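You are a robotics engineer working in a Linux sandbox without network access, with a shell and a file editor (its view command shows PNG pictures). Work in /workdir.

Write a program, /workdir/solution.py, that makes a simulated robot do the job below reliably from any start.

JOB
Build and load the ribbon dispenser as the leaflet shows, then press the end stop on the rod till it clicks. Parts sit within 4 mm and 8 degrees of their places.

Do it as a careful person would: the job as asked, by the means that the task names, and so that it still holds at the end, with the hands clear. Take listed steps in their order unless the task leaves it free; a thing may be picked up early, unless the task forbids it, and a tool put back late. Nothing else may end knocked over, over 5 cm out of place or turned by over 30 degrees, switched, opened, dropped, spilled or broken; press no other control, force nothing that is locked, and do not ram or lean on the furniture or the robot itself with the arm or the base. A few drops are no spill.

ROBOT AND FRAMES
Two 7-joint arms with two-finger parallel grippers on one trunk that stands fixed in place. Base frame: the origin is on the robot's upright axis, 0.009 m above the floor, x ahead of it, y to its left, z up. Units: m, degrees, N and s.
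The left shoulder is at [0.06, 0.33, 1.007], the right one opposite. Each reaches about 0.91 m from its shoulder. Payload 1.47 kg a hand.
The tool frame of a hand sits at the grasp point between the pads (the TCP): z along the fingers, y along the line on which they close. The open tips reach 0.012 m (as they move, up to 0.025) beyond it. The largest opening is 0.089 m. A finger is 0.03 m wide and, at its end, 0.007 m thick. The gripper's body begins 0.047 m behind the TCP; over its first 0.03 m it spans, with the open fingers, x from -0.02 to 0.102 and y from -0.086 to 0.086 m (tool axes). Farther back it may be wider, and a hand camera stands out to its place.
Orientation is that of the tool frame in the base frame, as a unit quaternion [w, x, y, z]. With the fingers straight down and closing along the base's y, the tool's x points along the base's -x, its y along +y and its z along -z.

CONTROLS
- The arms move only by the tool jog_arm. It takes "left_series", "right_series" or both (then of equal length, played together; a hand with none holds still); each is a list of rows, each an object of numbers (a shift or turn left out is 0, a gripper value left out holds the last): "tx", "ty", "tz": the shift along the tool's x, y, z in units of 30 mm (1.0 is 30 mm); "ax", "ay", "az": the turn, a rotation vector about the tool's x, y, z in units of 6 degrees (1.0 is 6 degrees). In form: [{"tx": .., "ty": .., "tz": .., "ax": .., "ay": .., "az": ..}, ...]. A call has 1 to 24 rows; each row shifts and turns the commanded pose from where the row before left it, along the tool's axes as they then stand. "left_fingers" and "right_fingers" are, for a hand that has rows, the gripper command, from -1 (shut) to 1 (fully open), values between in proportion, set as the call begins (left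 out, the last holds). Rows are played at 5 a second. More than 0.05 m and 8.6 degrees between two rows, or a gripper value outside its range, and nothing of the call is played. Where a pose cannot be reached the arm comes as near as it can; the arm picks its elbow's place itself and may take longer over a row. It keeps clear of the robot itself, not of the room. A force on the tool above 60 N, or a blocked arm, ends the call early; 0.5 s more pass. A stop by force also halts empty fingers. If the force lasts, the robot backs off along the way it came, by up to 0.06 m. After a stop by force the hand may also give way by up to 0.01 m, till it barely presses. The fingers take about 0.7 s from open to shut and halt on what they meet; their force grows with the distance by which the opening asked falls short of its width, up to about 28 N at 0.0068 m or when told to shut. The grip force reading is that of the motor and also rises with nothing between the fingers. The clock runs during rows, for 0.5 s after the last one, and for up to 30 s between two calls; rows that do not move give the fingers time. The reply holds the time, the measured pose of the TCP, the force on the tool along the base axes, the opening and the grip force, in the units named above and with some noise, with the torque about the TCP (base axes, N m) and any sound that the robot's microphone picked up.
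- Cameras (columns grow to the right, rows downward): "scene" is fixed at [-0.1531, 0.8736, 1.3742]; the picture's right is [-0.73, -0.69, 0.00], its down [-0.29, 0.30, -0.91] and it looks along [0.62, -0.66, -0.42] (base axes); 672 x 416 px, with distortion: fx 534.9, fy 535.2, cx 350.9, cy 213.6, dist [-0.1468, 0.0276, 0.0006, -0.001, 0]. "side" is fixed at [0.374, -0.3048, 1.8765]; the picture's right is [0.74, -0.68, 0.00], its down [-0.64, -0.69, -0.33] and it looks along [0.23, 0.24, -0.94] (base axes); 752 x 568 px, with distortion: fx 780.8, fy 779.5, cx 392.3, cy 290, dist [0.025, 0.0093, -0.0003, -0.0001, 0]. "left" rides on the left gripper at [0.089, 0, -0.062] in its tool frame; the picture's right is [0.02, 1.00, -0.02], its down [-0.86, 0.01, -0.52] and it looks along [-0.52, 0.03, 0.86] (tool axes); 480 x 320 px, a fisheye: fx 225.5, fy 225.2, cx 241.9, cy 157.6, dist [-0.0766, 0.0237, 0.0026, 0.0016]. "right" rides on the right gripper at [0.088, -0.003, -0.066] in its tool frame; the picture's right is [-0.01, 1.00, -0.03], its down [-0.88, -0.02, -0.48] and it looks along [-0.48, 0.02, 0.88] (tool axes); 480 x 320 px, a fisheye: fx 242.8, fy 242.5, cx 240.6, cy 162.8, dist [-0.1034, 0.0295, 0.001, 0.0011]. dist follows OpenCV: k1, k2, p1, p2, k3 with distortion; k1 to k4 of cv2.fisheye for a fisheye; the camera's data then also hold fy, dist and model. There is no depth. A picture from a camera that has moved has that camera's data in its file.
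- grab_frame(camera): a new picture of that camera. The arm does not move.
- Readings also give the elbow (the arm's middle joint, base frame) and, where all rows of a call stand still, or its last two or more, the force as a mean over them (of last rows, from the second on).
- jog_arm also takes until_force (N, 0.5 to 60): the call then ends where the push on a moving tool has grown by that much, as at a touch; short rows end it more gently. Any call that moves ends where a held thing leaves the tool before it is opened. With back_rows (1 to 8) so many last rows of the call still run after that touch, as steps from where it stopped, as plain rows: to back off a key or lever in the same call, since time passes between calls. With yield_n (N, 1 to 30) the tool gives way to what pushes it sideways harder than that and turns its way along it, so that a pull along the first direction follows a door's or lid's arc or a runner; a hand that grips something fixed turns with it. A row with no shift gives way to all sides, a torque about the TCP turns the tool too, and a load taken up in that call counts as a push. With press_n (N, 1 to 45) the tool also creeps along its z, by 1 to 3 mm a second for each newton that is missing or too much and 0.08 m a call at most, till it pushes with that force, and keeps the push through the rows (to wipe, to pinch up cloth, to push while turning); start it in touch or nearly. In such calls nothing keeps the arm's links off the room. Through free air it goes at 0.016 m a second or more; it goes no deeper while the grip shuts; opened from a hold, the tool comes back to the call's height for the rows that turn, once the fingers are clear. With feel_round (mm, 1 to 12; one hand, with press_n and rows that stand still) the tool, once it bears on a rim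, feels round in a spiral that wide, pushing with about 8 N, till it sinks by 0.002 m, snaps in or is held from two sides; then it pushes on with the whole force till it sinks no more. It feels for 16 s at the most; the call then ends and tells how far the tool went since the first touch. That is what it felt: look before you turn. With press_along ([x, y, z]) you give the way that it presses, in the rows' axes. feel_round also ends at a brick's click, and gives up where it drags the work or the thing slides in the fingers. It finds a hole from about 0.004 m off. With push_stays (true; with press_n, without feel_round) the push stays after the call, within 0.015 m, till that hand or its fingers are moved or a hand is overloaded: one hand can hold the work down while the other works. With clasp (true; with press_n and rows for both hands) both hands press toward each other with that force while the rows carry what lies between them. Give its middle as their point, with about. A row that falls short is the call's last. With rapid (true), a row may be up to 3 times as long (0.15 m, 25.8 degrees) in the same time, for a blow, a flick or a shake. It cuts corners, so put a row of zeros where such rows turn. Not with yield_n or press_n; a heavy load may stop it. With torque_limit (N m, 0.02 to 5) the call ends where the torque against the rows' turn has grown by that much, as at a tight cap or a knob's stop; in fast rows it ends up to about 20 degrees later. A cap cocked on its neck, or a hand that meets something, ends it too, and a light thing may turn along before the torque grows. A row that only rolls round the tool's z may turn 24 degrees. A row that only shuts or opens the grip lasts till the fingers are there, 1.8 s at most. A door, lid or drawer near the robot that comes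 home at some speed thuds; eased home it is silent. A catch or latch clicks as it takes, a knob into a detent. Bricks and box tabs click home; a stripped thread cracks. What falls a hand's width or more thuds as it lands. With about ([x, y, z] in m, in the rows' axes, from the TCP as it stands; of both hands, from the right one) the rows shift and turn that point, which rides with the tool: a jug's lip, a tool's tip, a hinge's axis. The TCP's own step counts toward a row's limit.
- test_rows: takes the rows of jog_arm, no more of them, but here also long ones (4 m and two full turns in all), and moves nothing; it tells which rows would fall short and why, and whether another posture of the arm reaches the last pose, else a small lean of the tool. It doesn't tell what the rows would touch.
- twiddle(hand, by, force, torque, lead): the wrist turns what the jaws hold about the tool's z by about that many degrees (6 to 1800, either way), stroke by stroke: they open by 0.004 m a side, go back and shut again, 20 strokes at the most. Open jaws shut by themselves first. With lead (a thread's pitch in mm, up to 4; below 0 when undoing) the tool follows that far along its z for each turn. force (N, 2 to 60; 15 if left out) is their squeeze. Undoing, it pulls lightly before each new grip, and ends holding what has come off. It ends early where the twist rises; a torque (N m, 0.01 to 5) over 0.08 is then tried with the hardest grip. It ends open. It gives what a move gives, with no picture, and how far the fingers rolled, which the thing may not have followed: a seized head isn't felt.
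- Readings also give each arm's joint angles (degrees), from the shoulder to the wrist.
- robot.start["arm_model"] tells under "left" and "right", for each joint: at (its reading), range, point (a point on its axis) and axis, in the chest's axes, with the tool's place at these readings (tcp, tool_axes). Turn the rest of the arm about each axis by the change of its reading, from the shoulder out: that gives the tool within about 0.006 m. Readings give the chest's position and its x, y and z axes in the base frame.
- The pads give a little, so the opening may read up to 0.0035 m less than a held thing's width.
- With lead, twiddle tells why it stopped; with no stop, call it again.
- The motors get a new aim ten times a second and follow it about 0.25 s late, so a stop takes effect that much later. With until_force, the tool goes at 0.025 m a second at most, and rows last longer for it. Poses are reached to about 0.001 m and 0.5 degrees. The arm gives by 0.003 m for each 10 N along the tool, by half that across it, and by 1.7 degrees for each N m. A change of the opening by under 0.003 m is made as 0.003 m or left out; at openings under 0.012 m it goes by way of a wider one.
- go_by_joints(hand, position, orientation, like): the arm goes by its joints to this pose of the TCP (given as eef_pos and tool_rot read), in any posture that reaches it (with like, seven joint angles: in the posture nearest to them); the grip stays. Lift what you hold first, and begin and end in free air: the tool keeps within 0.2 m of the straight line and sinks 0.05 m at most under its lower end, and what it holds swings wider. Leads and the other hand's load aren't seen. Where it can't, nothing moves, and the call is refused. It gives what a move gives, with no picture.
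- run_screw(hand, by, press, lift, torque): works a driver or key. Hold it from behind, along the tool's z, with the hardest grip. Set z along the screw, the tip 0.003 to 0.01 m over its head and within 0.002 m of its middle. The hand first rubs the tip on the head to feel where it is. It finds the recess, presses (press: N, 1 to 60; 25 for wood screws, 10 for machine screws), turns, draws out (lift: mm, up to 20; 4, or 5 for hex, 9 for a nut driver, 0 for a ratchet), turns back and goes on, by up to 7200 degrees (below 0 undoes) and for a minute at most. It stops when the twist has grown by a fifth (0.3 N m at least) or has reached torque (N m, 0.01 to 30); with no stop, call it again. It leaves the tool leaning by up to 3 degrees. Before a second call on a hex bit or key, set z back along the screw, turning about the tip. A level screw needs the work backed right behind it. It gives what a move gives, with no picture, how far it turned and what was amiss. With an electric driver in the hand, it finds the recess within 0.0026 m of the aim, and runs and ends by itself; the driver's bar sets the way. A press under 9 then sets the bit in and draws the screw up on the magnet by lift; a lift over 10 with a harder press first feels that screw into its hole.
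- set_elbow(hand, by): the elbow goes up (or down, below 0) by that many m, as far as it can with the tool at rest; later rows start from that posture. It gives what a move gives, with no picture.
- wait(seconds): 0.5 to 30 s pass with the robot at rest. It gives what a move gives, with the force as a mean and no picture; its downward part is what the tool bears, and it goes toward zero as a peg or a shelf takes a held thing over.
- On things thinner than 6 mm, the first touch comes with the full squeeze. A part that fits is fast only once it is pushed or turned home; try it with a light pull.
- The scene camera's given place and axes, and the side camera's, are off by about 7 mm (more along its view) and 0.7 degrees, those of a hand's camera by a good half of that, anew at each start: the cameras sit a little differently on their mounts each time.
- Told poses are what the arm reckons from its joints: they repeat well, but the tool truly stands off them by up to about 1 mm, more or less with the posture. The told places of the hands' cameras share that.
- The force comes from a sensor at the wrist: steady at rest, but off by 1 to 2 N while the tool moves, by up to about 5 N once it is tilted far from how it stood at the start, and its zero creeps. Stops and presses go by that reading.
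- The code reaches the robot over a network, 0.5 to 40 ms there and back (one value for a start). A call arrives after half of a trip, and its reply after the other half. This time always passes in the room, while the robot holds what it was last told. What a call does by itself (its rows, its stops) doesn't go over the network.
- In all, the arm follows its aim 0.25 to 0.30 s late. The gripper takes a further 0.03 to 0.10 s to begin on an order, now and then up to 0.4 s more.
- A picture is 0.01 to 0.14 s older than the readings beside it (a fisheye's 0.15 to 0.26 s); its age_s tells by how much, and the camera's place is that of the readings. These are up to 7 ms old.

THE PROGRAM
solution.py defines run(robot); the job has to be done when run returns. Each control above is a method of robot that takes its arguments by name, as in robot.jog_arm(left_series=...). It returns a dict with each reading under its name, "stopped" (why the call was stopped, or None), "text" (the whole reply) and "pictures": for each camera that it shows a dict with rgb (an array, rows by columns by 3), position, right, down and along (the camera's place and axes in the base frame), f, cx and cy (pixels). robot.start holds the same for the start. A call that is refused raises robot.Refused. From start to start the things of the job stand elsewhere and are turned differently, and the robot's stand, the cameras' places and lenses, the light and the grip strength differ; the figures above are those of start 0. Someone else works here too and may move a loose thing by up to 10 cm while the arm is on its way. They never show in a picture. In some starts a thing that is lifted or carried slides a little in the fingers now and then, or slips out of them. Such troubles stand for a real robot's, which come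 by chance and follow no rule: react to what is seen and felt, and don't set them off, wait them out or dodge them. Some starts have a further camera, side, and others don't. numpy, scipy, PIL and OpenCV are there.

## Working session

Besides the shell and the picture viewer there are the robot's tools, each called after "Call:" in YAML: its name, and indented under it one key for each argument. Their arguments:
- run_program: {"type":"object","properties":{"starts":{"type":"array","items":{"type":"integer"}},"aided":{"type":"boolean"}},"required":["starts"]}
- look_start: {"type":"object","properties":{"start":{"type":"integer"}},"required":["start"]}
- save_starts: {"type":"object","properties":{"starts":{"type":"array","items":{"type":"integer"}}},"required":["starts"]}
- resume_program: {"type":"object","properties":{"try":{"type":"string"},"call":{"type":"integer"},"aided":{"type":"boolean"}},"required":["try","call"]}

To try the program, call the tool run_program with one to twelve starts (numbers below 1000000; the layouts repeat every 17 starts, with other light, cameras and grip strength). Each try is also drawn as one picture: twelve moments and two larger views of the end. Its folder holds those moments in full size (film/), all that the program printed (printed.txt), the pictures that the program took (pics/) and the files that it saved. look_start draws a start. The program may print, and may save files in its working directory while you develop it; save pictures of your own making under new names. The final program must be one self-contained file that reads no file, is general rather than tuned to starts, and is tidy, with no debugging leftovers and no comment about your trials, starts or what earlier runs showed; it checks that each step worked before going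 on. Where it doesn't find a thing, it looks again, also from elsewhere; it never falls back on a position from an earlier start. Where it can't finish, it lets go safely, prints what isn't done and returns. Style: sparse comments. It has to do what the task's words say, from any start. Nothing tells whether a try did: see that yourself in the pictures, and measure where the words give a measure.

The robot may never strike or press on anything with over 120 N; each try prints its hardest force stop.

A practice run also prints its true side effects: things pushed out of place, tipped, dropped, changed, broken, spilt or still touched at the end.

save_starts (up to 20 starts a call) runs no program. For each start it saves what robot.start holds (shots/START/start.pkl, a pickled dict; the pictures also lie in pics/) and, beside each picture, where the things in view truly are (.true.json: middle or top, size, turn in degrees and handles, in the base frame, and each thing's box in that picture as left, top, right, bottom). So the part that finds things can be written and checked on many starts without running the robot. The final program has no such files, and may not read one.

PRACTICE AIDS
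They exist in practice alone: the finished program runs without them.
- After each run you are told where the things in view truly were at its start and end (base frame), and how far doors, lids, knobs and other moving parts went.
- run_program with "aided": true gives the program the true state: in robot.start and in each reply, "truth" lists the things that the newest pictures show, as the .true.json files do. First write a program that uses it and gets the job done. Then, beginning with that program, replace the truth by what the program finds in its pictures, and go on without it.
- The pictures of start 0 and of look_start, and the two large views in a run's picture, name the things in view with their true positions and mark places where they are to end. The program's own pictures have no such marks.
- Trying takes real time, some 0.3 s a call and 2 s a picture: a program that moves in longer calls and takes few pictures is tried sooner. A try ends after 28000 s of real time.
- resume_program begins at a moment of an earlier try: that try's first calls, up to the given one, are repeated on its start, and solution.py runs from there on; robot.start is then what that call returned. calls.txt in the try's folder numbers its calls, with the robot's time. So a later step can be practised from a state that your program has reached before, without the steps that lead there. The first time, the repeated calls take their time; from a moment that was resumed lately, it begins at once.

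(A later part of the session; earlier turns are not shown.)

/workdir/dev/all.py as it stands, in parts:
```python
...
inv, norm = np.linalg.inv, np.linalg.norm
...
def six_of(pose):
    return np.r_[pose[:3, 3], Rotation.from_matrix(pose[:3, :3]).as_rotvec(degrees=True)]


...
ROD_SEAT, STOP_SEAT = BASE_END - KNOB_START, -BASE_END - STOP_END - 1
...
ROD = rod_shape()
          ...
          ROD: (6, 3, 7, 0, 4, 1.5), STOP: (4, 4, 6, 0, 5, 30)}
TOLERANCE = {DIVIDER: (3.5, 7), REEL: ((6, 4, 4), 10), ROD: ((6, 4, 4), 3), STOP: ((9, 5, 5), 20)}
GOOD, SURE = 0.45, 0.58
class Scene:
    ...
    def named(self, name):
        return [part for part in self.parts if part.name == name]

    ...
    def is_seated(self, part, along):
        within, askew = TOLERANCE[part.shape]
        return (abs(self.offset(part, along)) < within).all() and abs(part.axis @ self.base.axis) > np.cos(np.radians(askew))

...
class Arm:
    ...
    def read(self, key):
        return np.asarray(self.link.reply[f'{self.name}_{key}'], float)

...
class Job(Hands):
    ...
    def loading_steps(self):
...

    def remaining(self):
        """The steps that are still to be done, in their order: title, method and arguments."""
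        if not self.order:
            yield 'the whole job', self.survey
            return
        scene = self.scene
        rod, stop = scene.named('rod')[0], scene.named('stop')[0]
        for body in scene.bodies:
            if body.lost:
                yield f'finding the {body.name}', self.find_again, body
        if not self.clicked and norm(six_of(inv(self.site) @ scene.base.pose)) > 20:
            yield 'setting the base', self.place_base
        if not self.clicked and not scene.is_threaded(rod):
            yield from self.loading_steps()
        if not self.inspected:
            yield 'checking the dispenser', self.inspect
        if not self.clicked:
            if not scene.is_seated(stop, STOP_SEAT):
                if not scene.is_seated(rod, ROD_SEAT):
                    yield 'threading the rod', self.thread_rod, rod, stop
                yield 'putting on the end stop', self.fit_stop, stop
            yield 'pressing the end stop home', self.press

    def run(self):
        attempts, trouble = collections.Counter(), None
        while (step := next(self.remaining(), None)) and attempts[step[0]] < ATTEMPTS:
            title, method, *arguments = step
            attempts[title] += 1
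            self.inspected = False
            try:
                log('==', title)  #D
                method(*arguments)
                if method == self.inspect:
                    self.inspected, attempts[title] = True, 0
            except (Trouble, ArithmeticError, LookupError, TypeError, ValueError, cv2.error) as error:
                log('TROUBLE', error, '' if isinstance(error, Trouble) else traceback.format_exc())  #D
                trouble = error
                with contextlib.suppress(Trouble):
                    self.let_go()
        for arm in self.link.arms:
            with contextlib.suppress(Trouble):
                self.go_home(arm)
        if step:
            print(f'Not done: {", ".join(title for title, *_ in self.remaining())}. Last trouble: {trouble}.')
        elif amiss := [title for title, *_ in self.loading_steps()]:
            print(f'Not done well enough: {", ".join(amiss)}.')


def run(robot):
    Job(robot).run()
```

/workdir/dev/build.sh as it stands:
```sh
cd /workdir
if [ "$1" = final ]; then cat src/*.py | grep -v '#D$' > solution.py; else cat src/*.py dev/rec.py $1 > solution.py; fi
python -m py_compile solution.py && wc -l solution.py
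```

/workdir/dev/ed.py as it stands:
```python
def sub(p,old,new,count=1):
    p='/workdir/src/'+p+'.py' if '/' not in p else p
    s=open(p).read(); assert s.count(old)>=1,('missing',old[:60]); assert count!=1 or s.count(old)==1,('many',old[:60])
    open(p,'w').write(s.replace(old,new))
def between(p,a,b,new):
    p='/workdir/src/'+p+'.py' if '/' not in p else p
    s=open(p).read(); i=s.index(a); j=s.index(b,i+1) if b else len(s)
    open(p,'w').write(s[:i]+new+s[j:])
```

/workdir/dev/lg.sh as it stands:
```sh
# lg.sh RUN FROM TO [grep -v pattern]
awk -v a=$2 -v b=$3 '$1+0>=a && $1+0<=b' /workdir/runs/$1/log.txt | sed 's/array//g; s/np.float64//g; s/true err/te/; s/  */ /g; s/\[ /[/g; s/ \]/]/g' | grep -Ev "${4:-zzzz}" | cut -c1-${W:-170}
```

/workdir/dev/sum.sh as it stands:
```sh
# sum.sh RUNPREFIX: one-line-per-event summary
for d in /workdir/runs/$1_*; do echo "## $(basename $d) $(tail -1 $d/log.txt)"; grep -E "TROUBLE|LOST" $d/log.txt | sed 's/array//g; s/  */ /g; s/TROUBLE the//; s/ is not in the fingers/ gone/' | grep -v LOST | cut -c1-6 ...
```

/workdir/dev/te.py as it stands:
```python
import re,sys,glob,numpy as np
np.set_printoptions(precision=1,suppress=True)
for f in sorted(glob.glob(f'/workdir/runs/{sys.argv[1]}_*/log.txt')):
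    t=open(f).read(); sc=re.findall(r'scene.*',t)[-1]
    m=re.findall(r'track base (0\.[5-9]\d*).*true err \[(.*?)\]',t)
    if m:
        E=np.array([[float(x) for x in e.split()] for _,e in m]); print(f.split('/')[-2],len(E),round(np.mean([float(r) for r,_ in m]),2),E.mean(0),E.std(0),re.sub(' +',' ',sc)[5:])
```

Call:
run_program:
  starts: [7,10,12,40,42,47,48,50]
  aided: true

```text
start 7: the program ran to its end; ended at 935 s after 650 calls; force stops 0; side effects: none; picture: runs/023_start7/film.png
truly, at the start (base frame, m): dispenser base middle [0.705, 0.093, 0.741], turned 9.0 degrees; blue ribbon reel middle [0.571, 0.263, 0.745], turned 11.0 degrees; orange ribbon reel middle [0.653, 0.394, 0.744], turned -175.0 degrees; purple ribbon reel middle [0.563, 0.367, 0.745], turned 4.0 degrees; yellow ribbon reel middle [0.567, 0.315, 0.744], turned 111.0 degrees; red ribbon reel middle [0.675, 0.271, 0.745], turned -49.0 degrees; green ribbon reel middle [0.671, 0.323, 0.745], turned 12.0 degrees; divider middle [0.715, -0.103, 0.738], turned 115.0 degrees; divider middle [0.741, -0.143, 0.738], turned 114.0 degrees; divider middle [0.744, -0.19, 0.738], turned 121.0 degrees; divider middle [0.76, -0.221, 0.738], turned 109.0 degrees; divider middle [0.801, -0.294, 0.738], turned 105.0 degrees; dispenser rod middle [0.696, -0.229, 0.733], turned -36.0 degrees; end stop middle [0.62, -0.192, 0.73], turned -155.0 degrees; reel tray middle [0.619, 0.319, 0.724], turned -85.0 degrees
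truly, at the end (base frame, m): dispenser base middle [0.623, 0.037, 0.741], turned -90.0 degrees; blue ribbon reel middle [0.623, 0.112, 0.751], turned 0.0 degrees; orange ribbon reel middle [0.623, 0.082, 0.751], turned -180.0 degrees; purple ribbon reel middle [0.623, 0.051, 0.751], turned -180.0 degrees; yellow ribbon reel middle [0.623, 0.021, 0.751], turned -180.0 degrees; red ribbon reel middle [0.623, -0.009, 0.751], turned -180.0 degrees; green ribbon reel middle [0.623, -0.04, 0.751], turned 0.0 degrees; divider middle [0.624, -0.024, 0.745], turned 90.0 degrees; divider middle [0.624, 0.007, 0.745], turned 90.0 degrees; divider middle [0.624, 0.037, 0.745], turned 90.0 degrees; divider middle [0.624, 0.067, 0.745], turned 90.0 degrees; divider middle [0.624, 0.097, 0.745], turned 90.0 degrees; dispenser rod middle [0.622, 0.03, 0.751], turned 0.0 degrees; end stop middle [0.622, 0.146, 0.751], turned -180.0 degrees; reel tray middle [0.619, 0.319, 0.724], turned -85.0 degrees; divider tray middle [0.709, -0.223, 0.723], turned -64.0 degrees

start 10: the program ran to its end; ended at 919 s after 647 calls; force stops 0; side effects: none; picture: runs/023_start10/film.png
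truly, at the start (base frame, m): dispenser base middle [0.657, 0.296, 0.745], turned -174.0 degrees; yellow ribbon reel middle [0.527, 0.536, 0.749], turned 176.0 degrees; orange ribbon reel middle [0.621, 0.466, 0.749], turned 170.0 degrees; green ribbon reel middle [0.517, 0.461, 0.748], turned -12.0 degrees; purple ribbon reel middle [0.64, 0.569, 0.748], turned 146.0 degrees; red ribbon reel middle [0.63, 0.517, 0.749], turned 170.0 degrees; blue ribbon reel middle [0.536, 0.588, 0.749], turned 169.0 degrees; divider middle [0.725, 0.097, 0.742], turned 104.0 degrees; divider middle [0.751, 0.041, 0.742], turned 91.0 degrees; divider middle [0.76, 0.017, 0.742], turned 89.0 degrees; divider middle [0.758, -0.028, 0.742], turned 99.0 degrees; divider middle [0.743, -0.109, 0.742], turned 76.0 degrees; dispenser rod middle [0.676, -0.005, 0.737], turned -59.0 degrees; end stop middle [0.622, 0.06, 0.734], turned -178.0 degrees; reel tray middle [0.579, 0.527, 0.728], turned -100.0 degrees
truly, at the end (base frame, m): dispenser base middle [0.617, 0.259, 0.745], turned -103.0 degrees; yellow ribbon reel middle [0.635, 0.334, 0.755], turned 167.0 degrees; orange ribbon reel middle [0.628, 0.307, 0.755], turned -13.0 degrees; green ribbon reel middle [0.621, 0.275, 0.755], turned -13.0 degrees; purple ribbon reel middle [0.614, 0.244, 0.755], turned 167.0 degrees; red ribbon reel middle [0.607, 0.215, 0.755], turned 167.0 degrees; blue ribbon reel middle [0.6, 0.185, 0.755], turned -13.0 degrees; divider middle [0.604, 0.199, 0.749], turned 77.0 degrees; divider middle [0.611, 0.229, 0.749], turned 77.0 degrees; divider middle [0.618, 0.259, 0.749], turned 77.0 degrees; divider middle [0.625, 0.289, 0.749], turned 77.0 degrees; divider middle [0.632, 0.319, 0.749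], turned 77.0 degrees; dispenser rod middle [0.615, 0.252, 0.755], turned -13.0 degrees; end stop middle [0.642, 0.366, 0.755], turned 167.0 degrees; reel tray middle [0.579, 0.527, 0.728], turned -100.0 degrees

start 12: the program ran to its end; ended at 1007 s after 688 calls; force stops 0; side effects: none; picture: runs/023_start12/film.png
truly, at the start (base frame, m): dispenser base middle [0.665, -0.235, 0.739], turned -167.0 degrees; red ribbon reel middle [0.686, 0.161, 0.741], turned -112.0 degrees; orange ribbon reel middle [0.782, 0.126, 0.742], turned 147.0 degrees; blue ribbon reel middle [0.65, 0.065, 0.741], turned -98.0 degrees; green ribbon reel middle [0.765, 0.077, 0.742], turned 160.0 degrees; yellow ribbon reel middle [0.747, 0.029, 0.741], turned 62.0 degrees; purple ribbon reel middle [0.668, 0.113, 0.743], turned -175.0 degrees; divider middle [0.637, -0.4, 0.736], turned 124.0 degrees; divider middle [0.667, -0.468, 0.736], turned 104.0 degrees; divider middle [0.676, -0.516, 0.736], turned 111.0 degrees; divider middle [0.678, -0.552, 0.736], turned 94.0 degrees; divider middle [0.699, -0.578, 0.736], turned 107.0 degrees; dispenser rod middle [0.602, -0.518, 0.731], turned 5.0 degrees; end stop middle [0.533, -0.471, 0.728], turned -162.0 degrees; reel tray middle [0.716, 0.095, 0.722], turned -110.0 degrees; divider tray middle [0.615, -0.514, 0.721], turned -73.0 degrees
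truly, at the end (base frame, m): dispenser base middle [0.622, -0.125, 0.739], turned -91.0 degrees; red ribbon reel middle [0.623, -0.05, 0.748], turned -1.0 degrees; orange ribbon reel middle [0.622, -0.082, 0.748], turned 179.0 degrees; blue ribbon reel middle [0.622, -0.111, 0.748], turned -1.0 degrees; green ribbon reel middle [0.622, -0.14, 0.748], turned -1.0 degrees; yellow ribbon reel middle [0.621, -0.171, 0.748], turned -1.0 degrees; purple ribbon reel middle [0.621, -0.199, 0.748], turned -1.0 degrees; divider middle [0.622, -0.186, 0.743], turned 89.0 degrees; divider middle [0.622, -0.155, 0.743], turned 90.0 degrees; divider middle [0.622, -0.125, 0.743], turned 90.0 degrees; divider middle [0.623, -0.096, 0.743], turned 90.0 degrees; divider middle [0.623, -0.065, 0.743], turned 89.0 degrees; dispenser rod middle [0.621, -0.132, 0.749], turned 179.0 degrees; end stop middle [0.622, -0.016, 0.749], turned -1.0 degrees; divider tray middle [0.616, -0.513, 0.721], turned -73.0 degrees; powdered card middle [0.569, 0.758, 0.752], turned -11.0 degrees

start 40: the program ran to its end; ended at 974 s after 680 calls; force stops 0; side effects: none; picture: runs/023_start40/film.png
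truly, at the start (base frame, m): dispenser base middle [0.729, 0.123, 0.741], turned 110.0 degrees; red ribbon reel middle [0.711, 0.452, 0.745], turned 92.0 degrees; orange ribbon reel middle [0.728, 0.309, 0.744], turned -124.0 degrees; yellow ribbon reel middle [0.759, 0.349, 0.745], turned 141.0 degrees; green ribbon reel middle [0.679, 0.412, 0.745], turned 146.0 degrees; purple ribbon reel middle [0.791, 0.389, 0.744], turned -143.0 degrees; blue ribbon reel middle [0.648, 0.372, 0.745], turned 85.0 degrees; divider middle [0.677, -0.128, 0.739], turned 97.0 degrees; divider middle [0.675, -0.151, 0.739], turned 89.0 degrees; divider middle [0.688, -0.227, 0.739], turned 93.0 degrees; divider middle [0.691, -0.255, 0.739], turned 97.0 degrees; divider middle [0.695, -0.316, 0.739], turned 84.0 degrees; dispenser rod middle [0.606, -0.226, 0.73], turned 94.0 degrees; end stop middle [0.555, -0.163, 0.731], turned -173.0 degrees
truly, at the end (base frame, m): dispenser base middle [0.621, 0.017, 0.741], turned -89.0 degrees; red ribbon reel middle [0.619, 0.089, 0.751], turned -179.0 degrees; orange ribbon reel middle [0.62, 0.06, 0.751], turned -179.0 degrees; yellow ribbon reel middle [0.621, 0.031, 0.751], turned -179.0 degrees; green ribbon reel middle [0.621, 0.001, 0.751], turned 1.0 degrees; purple ribbon reel middle [0.622, -0.029, 0.751], turned -179.0 degrees; blue ribbon reel middle [0.623, -0.057, 0.751], turned 1.0 degrees; divider middle [0.621, 0.047, 0.746], turned 91.0 degrees; divider middle [0.619, 0.076, 0.746], turned 91.0 degrees; divider middle [0.623, -0.043, 0.746], turned 91.0 degrees; divider middle [0.622, -0.013, 0.746], turned 91.0 degrees; divider middle [0.621, 0.017, 0.746], turned 91.0 degrees; dispenser rod middle [0.62, 0.011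, 0.752], turned 1.0 degrees; end stop middle [0.617, 0.125, 0.752], turned 1.0 degrees; reel tray middle [0.719, 0.38, 0.725], turned -128.0 degrees; divider tray middle [0.627, -0.219, 0.724], turned -83.0 degrees

start 42: the program ran to its end; ended at 1046 s after 720 calls; force stops 0; side effects: none; picture: runs/023_start42/film.png
truly, at the start (base frame, m): dispenser base middle [0.672, -0.05, 0.742], turned 88.0 degrees; blue ribbon reel middle [0.634, 0.224, 0.745], turned 0.0 degrees; orange ribbon reel middle [0.736, 0.219, 0.745], turned -61.0 degrees; green ribbon reel middle [0.632, 0.173, 0.744], turned 76.0 degrees; yellow ribbon reel middle [0.733, 0.168, 0.746], turned -45.0 degrees; red ribbon reel middle [0.637, 0.275, 0.744], turned -74.0 degrees; purple ribbon reel middle [0.738, 0.27, 0.745], turned 1.0 degrees; divider middle [0.688, -0.264, 0.739], turned 85.0 degrees; divider middle [0.705, -0.292, 0.739], turned 85.0 degrees; divider middle [0.701, -0.347, 0.739], turned 85.0 degrees; divider middle [0.68, -0.391, 0.739], turned 71.0 degrees; divider middle [0.693, -0.419, 0.739], turned 85.0 degrees; dispenser rod middle [0.627, -0.328, 0.734], turned -65.0 degrees; end stop middle [0.582, -0.259, 0.731], turned 175.0 degrees; divider tray middle [0.641, -0.329, 0.724], turned -95.0 degrees; dispenser leaflet middle [0.943, -0.077, 0.847], turned -90.0 degrees
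truly, at the end (base frame, m): dispenser base middle [0.681, -0.073, 0.742], turned -90.0 degrees; blue ribbon reel middle [0.68, 0.002, 0.751], turned 0.0 degrees; orange ribbon reel middle [0.68, -0.028, 0.752], turned 0.0 degrees; green ribbon reel middle [0.681, -0.057, 0.751], turned 0.0 degrees; yellow ribbon reel middle [0.681, -0.087, 0.751], turned 0.0 degrees; red ribbon reel middle [0.681, -0.117, 0.751], turned 0.0 degrees; purple ribbon reel middle [0.681, -0.146, 0.752], turned 0.0 degrees; divider middle [0.681, -0.132, 0.746], turned 90.0 degrees; divider middle [0.681, -0.102, 0.746], turned 90.0 degrees; divider middle [0.681, -0.072, 0.746], turned 90.0 degrees; divider middle [0.681, -0.043, 0.746], turned 90.0 degrees; divider middle [0.68, -0.013, 0.746], turned 90.0 degrees; dispenser rod middle [0.68, -0.078, 0.752], turned -180.0 degrees; end stop middle [0.679, 0.036, 0.752], turned -180.0 degrees; divider tray middle [0.641, -0.329, 0.724], turned -95.0 degrees; reel tray middle [0.685, 0.221, 0.725], turned -93.0 degrees

start 47: the program ran to its end; ended at 1168 s after 794 calls; force stops 0; side effects: none; picture: runs/023_start47/film.png
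truly, at the start (base frame, m): dispenser base middle [0.7, -0.102, 0.747], turned -116.0 degrees; green ribbon reel middle [0.661, 0.107, 0.752], turned 129.0 degrees; orange ribbon reel middle [0.767, 0.106, 0.75], turned -104.0 degrees; purple ribbon reel middle [0.662, 0.213, 0.75], turned -82.0 degrees; yellow ribbon reel middle [0.768, 0.211, 0.75], turned 109.0 degrees; red ribbon reel middle [0.661, 0.16, 0.752], turned -157.0 degrees; blue ribbon reel middle [0.767, 0.159, 0.751], turned -179.0 degrees; divider middle [0.679, -0.302, 0.745], turned 70.0 degrees; divider middle [0.672, -0.345, 0.745], turned 60.0 degrees; divider middle [0.681, -0.376, 0.745], turned 79.0 degrees; divider middle [0.672, -0.42, 0.745], turned 79.0 degrees; divider middle [0.673, -0.452, 0.745], turned 78.0 degrees; dispenser rod middle [0.606, -0.361, 0.74], turned -175.0 degrees; end stop middle [0.567, -0.284, 0.737], turned 168.0 degrees; powdered card middle [0.549, 0.769, 0.76], turned -12.0 degrees; note card middle [0.436, 0.791, 0.76], turned -3.0 degrees
truly, at the end (base frame, m): dispenser base middle [0.622, -0.081, 0.747], turned -90.0 degrees; green ribbon reel middle [0.622, -0.004, 0.758], turned -180.0 degrees; orange ribbon reel middle [0.622, -0.035, 0.757], turned -180.0 degrees; purple ribbon reel middle [0.622, -0.066, 0.757], turned 0.0 degrees; yellow ribbon reel middle [0.622, -0.095, 0.757], turned -180.0 degrees; red ribbon reel middle [0.622, -0.125, 0.758], turned 0.0 degrees; blue ribbon reel middle [0.622, -0.158, 0.757], turned 0.0 degrees; divider middle [0.623, -0.142, 0.752], turned 90.0 degrees; divider middle [0.623, -0.112, 0.752], turned 90.0 degrees; divider middle [0.622, -0.081, 0.752], turned 90.0 degrees; divider middle [0.622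, -0.05, 0.752], turned 90.0 degrees; divider middle [0.621, -0.02, 0.752], turned 90.0 degrees; dispenser rod middle [0.622, -0.087, 0.758], turned 0.0 degrees; end stop middle [0.621, 0.032, 0.758], turned 0.0 degrees; divider tray middle [0.623, -0.366, 0.729], turned -102.0 degrees

start 48: the program ran to its end; ended at 1085 s after 748 calls; force stops 0; side effects: none; picture: runs/023_start48/film.png
truly, at the start (base frame, m): dispenser base middle [0.687, -0.045, 0.75], turned -91.0 degrees; blue ribbon reel middle [0.672, 0.118, 0.754], turned 179.0 degrees; orange ribbon reel middle [0.682, 0.224, 0.753], turned -76.0 degrees; yellow ribbon reel middle [0.788, 0.213, 0.754], turned -83.0 degrees; purple ribbon reel middle [0.783, 0.161, 0.754], turned 179.0 degrees; red ribbon reel middle [0.778, 0.108, 0.753], turned -118.0 degrees; green ribbon reel middle [0.677, 0.171, 0.754], turned 179.0 degrees; divider middle [0.67, -0.247, 0.748], turned 91.0 degrees; divider middle [0.649, -0.28, 0.748], turned 105.0 degrees; divider middle [0.671, -0.319, 0.748], turned 77.0 degrees; divider middle [0.669, -0.395, 0.748], turned 88.0 degrees; divider middle [0.674, -0.424, 0.748], turned 91.0 degrees; dispenser rod middle [0.595, -0.338, 0.743], turned -11.0 degrees; end stop middle [0.54, -0.272, 0.74], turned -179.0 degrees; divider tray middle [0.61, -0.337, 0.732], turned -89.0 degrees; powdered card middle [0.567, 0.81, 0.762], turned -16.0 degrees
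truly, at the end (base frame, m): dispenser base middle [0.622, -0.085, 0.75], turned -89.0 degrees; blue ribbon reel middle [0.621, -0.007, 0.76], turned -179.0 degrees; orange ribbon reel middle [0.621, -0.04, 0.76], turned -179.0 degrees; yellow ribbon reel middle [0.622, -0.07, 0.76], turned -179.0 degrees; purple ribbon reel middle [0.622, -0.1, 0.76], turned -179.0 degrees; red ribbon reel middle [0.623, -0.131, 0.76], turned -179.0 degrees; green ribbon reel middle [0.623, -0.164, 0.76], turned 1.0 degrees; divider middle [0.624, -0.147, 0.755], turned 91.0 degrees; divider middle [0.622, -0.115, 0.755], turned 91.0 degrees; divider middle [0.621, -0.085, 0.755], turned 91.0 degrees; divider middle [0.621, -0.054, 0.755], turned 91.0 degrees; divider middle [0.621, -0.024, 0.755], turned 91.0 degrees; dispenser rod middle [0.621, -0.091, 0.761], turned -179.0 degrees; end stop middle [0.619, 0.027, 0.761], turned -179.0 degrees; divider tray middle [0.612, -0.339, 0.732], turned -90.0 degrees; powdered card middle [0.567, 0.81, 0.762], turned -16.0 degrees
Not done well enough: loading the green reel.

start 50: the program ran to its end; ended at 1053 s after 716 calls; force stops 0; side effects: none; picture: runs/023_start50/film.png
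truly, at the start (base frame, m): dispenser base middle [0.695, 0.057, 0.743], turned 179.0 degrees; blue ribbon reel middle [0.716, 0.239, 0.747], turned 10.0 degrees; orange ribbon reel middle [0.594, 0.327, 0.747], turned 11.0 degrees; purple ribbon reel middle [0.612, 0.216, 0.747], turned 38.0 degrees; yellow ribbon reel middle [0.699, 0.343, 0.747], turned -8.0 degrees; red ribbon reel middle [0.707, 0.291, 0.747], turned -5.0 degrees; green ribbon reel middle [0.603, 0.274, 0.746], turned 117.0 degrees; divider middle [0.809, -0.166, 0.741], turned 62.0 degrees; divider middle [0.773, -0.212, 0.741], turned 73.0 degrees; divider middle [0.77, -0.254, 0.741], turned 95.0 degrees; divider middle [0.765, -0.302, 0.741], turned 78.0 degrees; divider middle [0.739, -0.377, 0.741], turned 71.0 degrees; dispenser rod middle [0.701, -0.253, 0.735], turned -76.0 degrees; end stop middle [0.666, -0.174, 0.732], turned 166.0 degrees; note card middle [0.323, 0.885, 0.755], turned 8.0 degrees; powdered card middle [0.438, 0.885, 0.755], turned -1.0 degrees
truly, at the end (base frame, m): dispenser base middle [0.621, 0.022, 0.743], turned -90.0 degrees; blue ribbon reel middle [0.622, 0.1, 0.754], turned 180.0 degrees; orange ribbon reel middle [0.622, 0.069, 0.754], turned 0.0 degrees; purple ribbon reel middle [0.621, 0.036, 0.754], turned 0.0 degrees; yellow ribbon reel middle [0.621, 0.005, 0.753], turned 0.0 degrees; red ribbon reel middle [0.621, -0.024, 0.754], turned 0.0 degrees; green ribbon reel middle [0.621, -0.056, 0.753], turned 0.0 degrees; divider middle [0.622, -0.009, 0.747], turned 90.0 degrees; divider middle [0.621, -0.04, 0.747], turned 90.0 degrees; divider middle [0.622, 0.022, 0.747], turned 90.0 degrees; divider middle [0.621, 0.053, 0.747], turned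 90.0 degrees; divider middle [0.622, 0.084, 0.747], turned 90.0 degrees; dispenser rod middle [0.62, 0.016, 0.754], turned 180.0 degrees; end stop middle [0.621, 0.134, 0.754], turned 180.0 degrees; reel tray middle [0.655, 0.283, 0.726], turned -81.0 degrees; divider tray middle [0.717, -0.257, 0.725], turned -104.0 degrees
```

```bash
cd /workdir; bash dev/sum.sh 023; W=200 bash dev/lg.sh 023_start48 735 760 xxxx | tail -22
```

```text
## 023_start10 645 END True robot 919 real 1241 cpu 64

## 023_start12 686 END True robot 1007 real 1300 cpu 83
434  yellow gone ;

## 023_start40 678 END True robot 974 real 1266 cpu 82

## 023_start42 717 END True robot 1046 real 1390 cpu 115

## 023_start47 789 END True robot 1168 real 1458 cpu 118
553  stop gone ;

## 023_start48 746 END True robot 1085 real 1441 cpu 102
345  orange gone ;624  stop gone ;

## 023_start50 714 END True robot 1053 real 1376 cpu 110
571  stop gone ;

## 023_start7 648 END True robot 935 real 1202 cpu 97

742 track base 0.52 [0.4 0. -0.1] te [-0.8 0.2 0.2]
742 track red 0.62 [0.2 -0.1 -0.3] te [-0.2 -0.1 -1.1]
742 track orange 0.65 [0.3 0.5 -0.2] te [0.1 0.2 -0.8]
742 track yellow 0.64 [-0. 0. -0.1] te [-0.4 0.2 -1.]
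742 track green 0.64 [0.1 0.1 -0.1] te [0.9 -0.2 -2.7]
742 track blue 0.58 [0.8 0.8 -0.3] te [0.1 1.8 -1.1]
742 track purple 0.66 [0.2 -0. -0.3] te [0.2 -0.2 -1.]
742 track divider 0.6 [-0.3 0. -0.1] te [-0.9 -0.1 -0.8]
742 track divider 0.66 [0.5 -0.4 -0.3] te [-0.4 0.9 -0.5]
742 track divider 0.58 [0.3 0.2 -0.1] te [-0.1 -0.3 -0.7]
742 track divider 0.6 [0.2 0.1 0.1] te [-0.1 0.4 -0.6]
742 track divider 0.49 [0.1 0.1 0.] te [0.1 -0. -0.8]
742 track rod 0.93 [0.4 0. -1.5] te [0.2 -0.1 -0.7]
742 track stop 0.6 [0.6 0.6 -0.2] te [0.6 -0.3 -1.2]
742 inspected [('red', ([46.3, 0.9, -2.5])), ('orange', ([-45. , 0.7, -2.2])), ('yellow', ([-15. , 0.6, -2.3])), ('green', ([79.5, 1.3, -4.1])), ('blue', ([-79.6, 1.2, -2.5])), ('purple', ([15.4, 0.8,
746 END True robot 1085 real 1441 cpu 102
```

View /workdir/runs/023_start48/film.png

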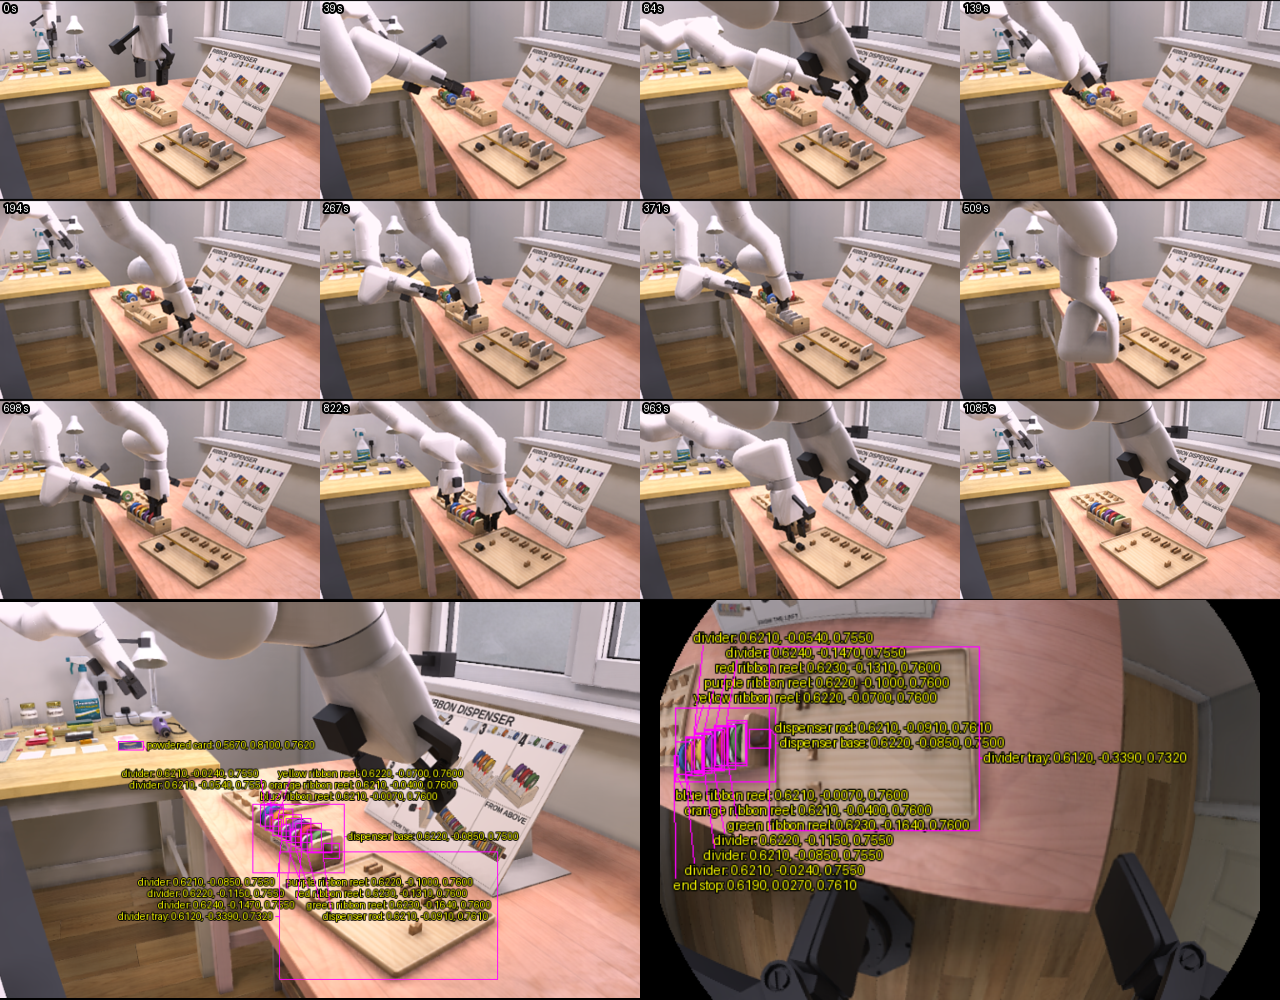

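```bash
cd /workdir; cat > /tmp/e9.py <<'E'
exec(open('/workdir/dev/ed.py').read())
sub('50_scene','REEL: ((6, 4, 4), 10), ROD: ((6, 4, 4), 3)','REEL: ((6, 5, 6), 10), ROD: ((6, 4, 4), 3)')
between('90_job','    def remaining(self):','    def run(self):','''    def closing_steps(self):
        scene = self.scene
        rod, stop = scene.named('rod')[0], scene.named('stop')[0]
        if not scene.is_seated(stop, STOP_SEAT):
            if not scene.is_seated(rod, ROD_SEAT):
                yield 'threading the rod', self.thread_rod, rod, stop
            yield 'putting on the end stop', self.fit_stop, stop

    def remaining(self):
        """The steps that are still to be done, in their order: title, method and arguments."""
        if not self.order:
            yield 'the whole job', self.survey
            return
        scene = self.scene
        for body in scene.bodies:
            if body.lost:
                yield f'finding the {body.name}', self.find_again, body
        if not self.clicked and norm(six_of(inv(self.site) @ scene.base.pose)) > 20:
            yield 'setting the base', self.place_base
        if not self.clicked and not any(map(scene.is_threaded, scene.parts)):
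            yield from self.loading_steps()
        if not self.inspected:
            yield 'checking the dispenser', self.inspect
        if not self.clicked:
            yield from self.closing_steps()
            yield 'pressing the end stop home', self.press

''')
sub('90_job','for title, *_ in self.loading_steps()]:','for title, *_ in (*self.loading_steps(), *self.closing_steps())]:')
E
python /tmp/e9.py; bash dev/build.sh; for r in runs/023_*; do grep inspected $r/log.txt | tail -1 | sed 's/array//g; s/  */ /g' | grep -o "('rod.*" ; done; grep -h "  slot\|  slid\|  pushed" runs/023_*/log.txt | sed 's/  */ /g' | cut -d' ' -f2-8 | tr '\n' ';' | cut -c1-2500; python dev/te.py 023
```

```text
2147 solution.py
('rod', ([ 4.9, -0.8, -0.8])), ('stop', ([-108.7, -0.2, -1.8]))]
('rod', ([ 4.6, -0.6, -1.2])), ('stop', ([-107.3, -0.2, -1.4]))]
('rod', ([ 4.1, -0.3, -0.7])), ('stop', ([-106.4, -0.1, -1.5]))]
('rod', ([ 4.5, -0. , -0.5])), ('stop', ([-107.8, -0.2, -2. ]))]
('rod', ([ 4.5, 0.2, -0.4])), ('stop', ([-109.6, 0.6, -1.6]))]
('rod', ([ 4.4, -0.1, -1.1])), ('stop', ([-110.3, 0.3, -1.5]))]
('rod', ([ 3.7, -0.6, -0.3])), ('stop', ([-110.5, 0.2, -1. ]))]
('rod', ([ 3.5, -0.8, -0.6])), ('stop', ([-108.8, -0.1, -1.2]))]
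slot 19.2 15.8 -0.8 0;slot 18.6 15.8 -0.6 0;slot 18.6 15.3 -1.3 0;slot 18.9 15.6 -0.7 0;slot 18.7 15.7 -1.1 0;pushed [-2.2 -0.4 -0.1] [-0.7 0.3 -2.1];slid 0.6 [ 0.9 -1.2 -0.9] [-0.6;slot 18.5 15.7 -0.6 0;slot 18.2 15.8 -0.8 0;slot 20.4 18.0 1.6 0;slot 18.6 15.3 -1.1 0;slot 18.4 15.7 -0.7 0;pushed [-1.1 0.2 0.1] [-0.7 -4.6 -1.;slid 4.0 [ 0. 2. -1.4] [-0.3;slot 18.3 15.5 -0.9 0;slot 17.8 15.2 -1.3 0;slot 18.0 15.2 -1.2 0;slot 17.5 14.7 -1.1 0;slot 17.7 15.0 -1.4 0;pushed [-1. -0.8 0.1] [-0.5 -2.3 -0.2];slid 8.0 [-3.7 1. -1.6] [-0.2 -0.1;slid 7.7 [ 1.3 0.5 -4.5] [-0.3;slid -0.2 [10.5 3. 0.8] [-0.2 -2.4;slot 18.3 15.7 -0.8 -1.5;slot 18.4 15.5 -0.8 -1.5;slot 18.3 14.9 -1.0 0;slot 18.6 15.4 -1.0 0;slot 18.2 15.2 -0.8 0;pushed [-0.3 1.1 -0.2] [-0.1 -0.8 0.6];slid 3.1 [-0.8 0.6 -2. ] [-0.4;slot 19.2 15.6 -0.6 0;slot 19.3 16.3 -0.8 0;slot 19.4 16.4 -0.4 0;slot 19.0 15.7 -0.8 0;slot 19.3 15.9 -0.6 0;pushed [-1.2 0.7 1.3] [ 0. -3.1;slid 4.3 [-1.1 0.8 -1.6] [ 0.;slot 18.8 15.5 -1.5 0;slot 18.8 15.3 -1.4 0;slot 18.7 15.8 -1.3 -1.5;slot 19.2 15.6 -1.3 0;slot 18.7 15.6 -1.2 0;pushed [19.5 0.1 -0.2] [-0.5 0. -0.3];pushed [19.2 1.1 -0.8] [-0.6 -0.4 -1.;pushed [16.4 -0.4 0.1] [-0.6 0.1 -0.9];pushed [-3.7 0.4 -1.3] [-0.7 -0.8 1.8];slid 2.5 [ 0.9 0.5 -0.7] [-0.4;slot 19.4 16.8 -0.6 0;slot 18.7 16.0 -1.3 1.5;slot 18.9 15.8 -1.0 0;slot 19.1 15.6 -1.2 0;slot 18.8 15.9 -1.2 0;pushed [-0.6 0.5 -1.5] [-0.1 -4.4 0.4];slid 2.7 [ 0.5 1.3 -1.2] [;slot 18.5 15.6 -0.7 0;slot 19.1 15.5 -0.5 0;slot 18.7 15.8 -1.0 0;slot 19.0 16.0 -0.9 0;slot 18.4 15.7 -1.1 0;pushed [-1.5 -0.3 -0.5] [-1. -3.2 0.2];slid 2.4 [ 0.4 0.9 -0.9] [-0.7;
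023_start10 34 0.73 [-0.7 -0.3  0.5] [0.4 0.3 0.3]  717.3 0.989 [-1.3 0.2 -0.1] [0.33, 0.25, 0.27] 1836
023_start12 34 0.67 [-0.2  0.1  0.4] [0.5 0.8 0.6]  712.3 0.969 [-0.7 0.2 0.3] [0.2, 0.23, 0.28] 2246
023_start40 30 0.67 [-0.7  0.4  1.1] [0.4 0.7 0.5]  715.4 0.958 [-1. 0.6 1.1] [0.22, 0.28, 0.22] 1560
023_start42 34 0.71 [ 0.1  0.9 -0.2] [0.4 0.5 0.4]  714.8 0.961 [ 0.4 1. -0.4] [0.26, 0.22, 0.27] 2239
023_start47 34 0.65 [-0.2 -0.5  0.2] [0.4 0.7 0.5]  719.4 1.0 [-0.9 -0.3 0.3] [0.2, 0.23, 0.23] 1771
023_start48 34 0.61 [-0.4  0.3  0.7] [0.4 0.5 0.3]  722.9 0.997 [0.2 0.7 0.7] [0.22, 0.16, 0.28] 2713
023_start50 36 0.66 [-0.4  0.3  0.3] [0.5 0.4 0.2]  715.0 0.999 [-0.6 0.2 -0.1] [0.23, 0.23, 0.26] 2503
023_start7 34 0.7 [-0.5  0.1  0.3] [0.4 0.5 0.3]  713.9 0.98 [-0.8 0.3 0.2] [0.26, 0.23, 0.27] 2484
```

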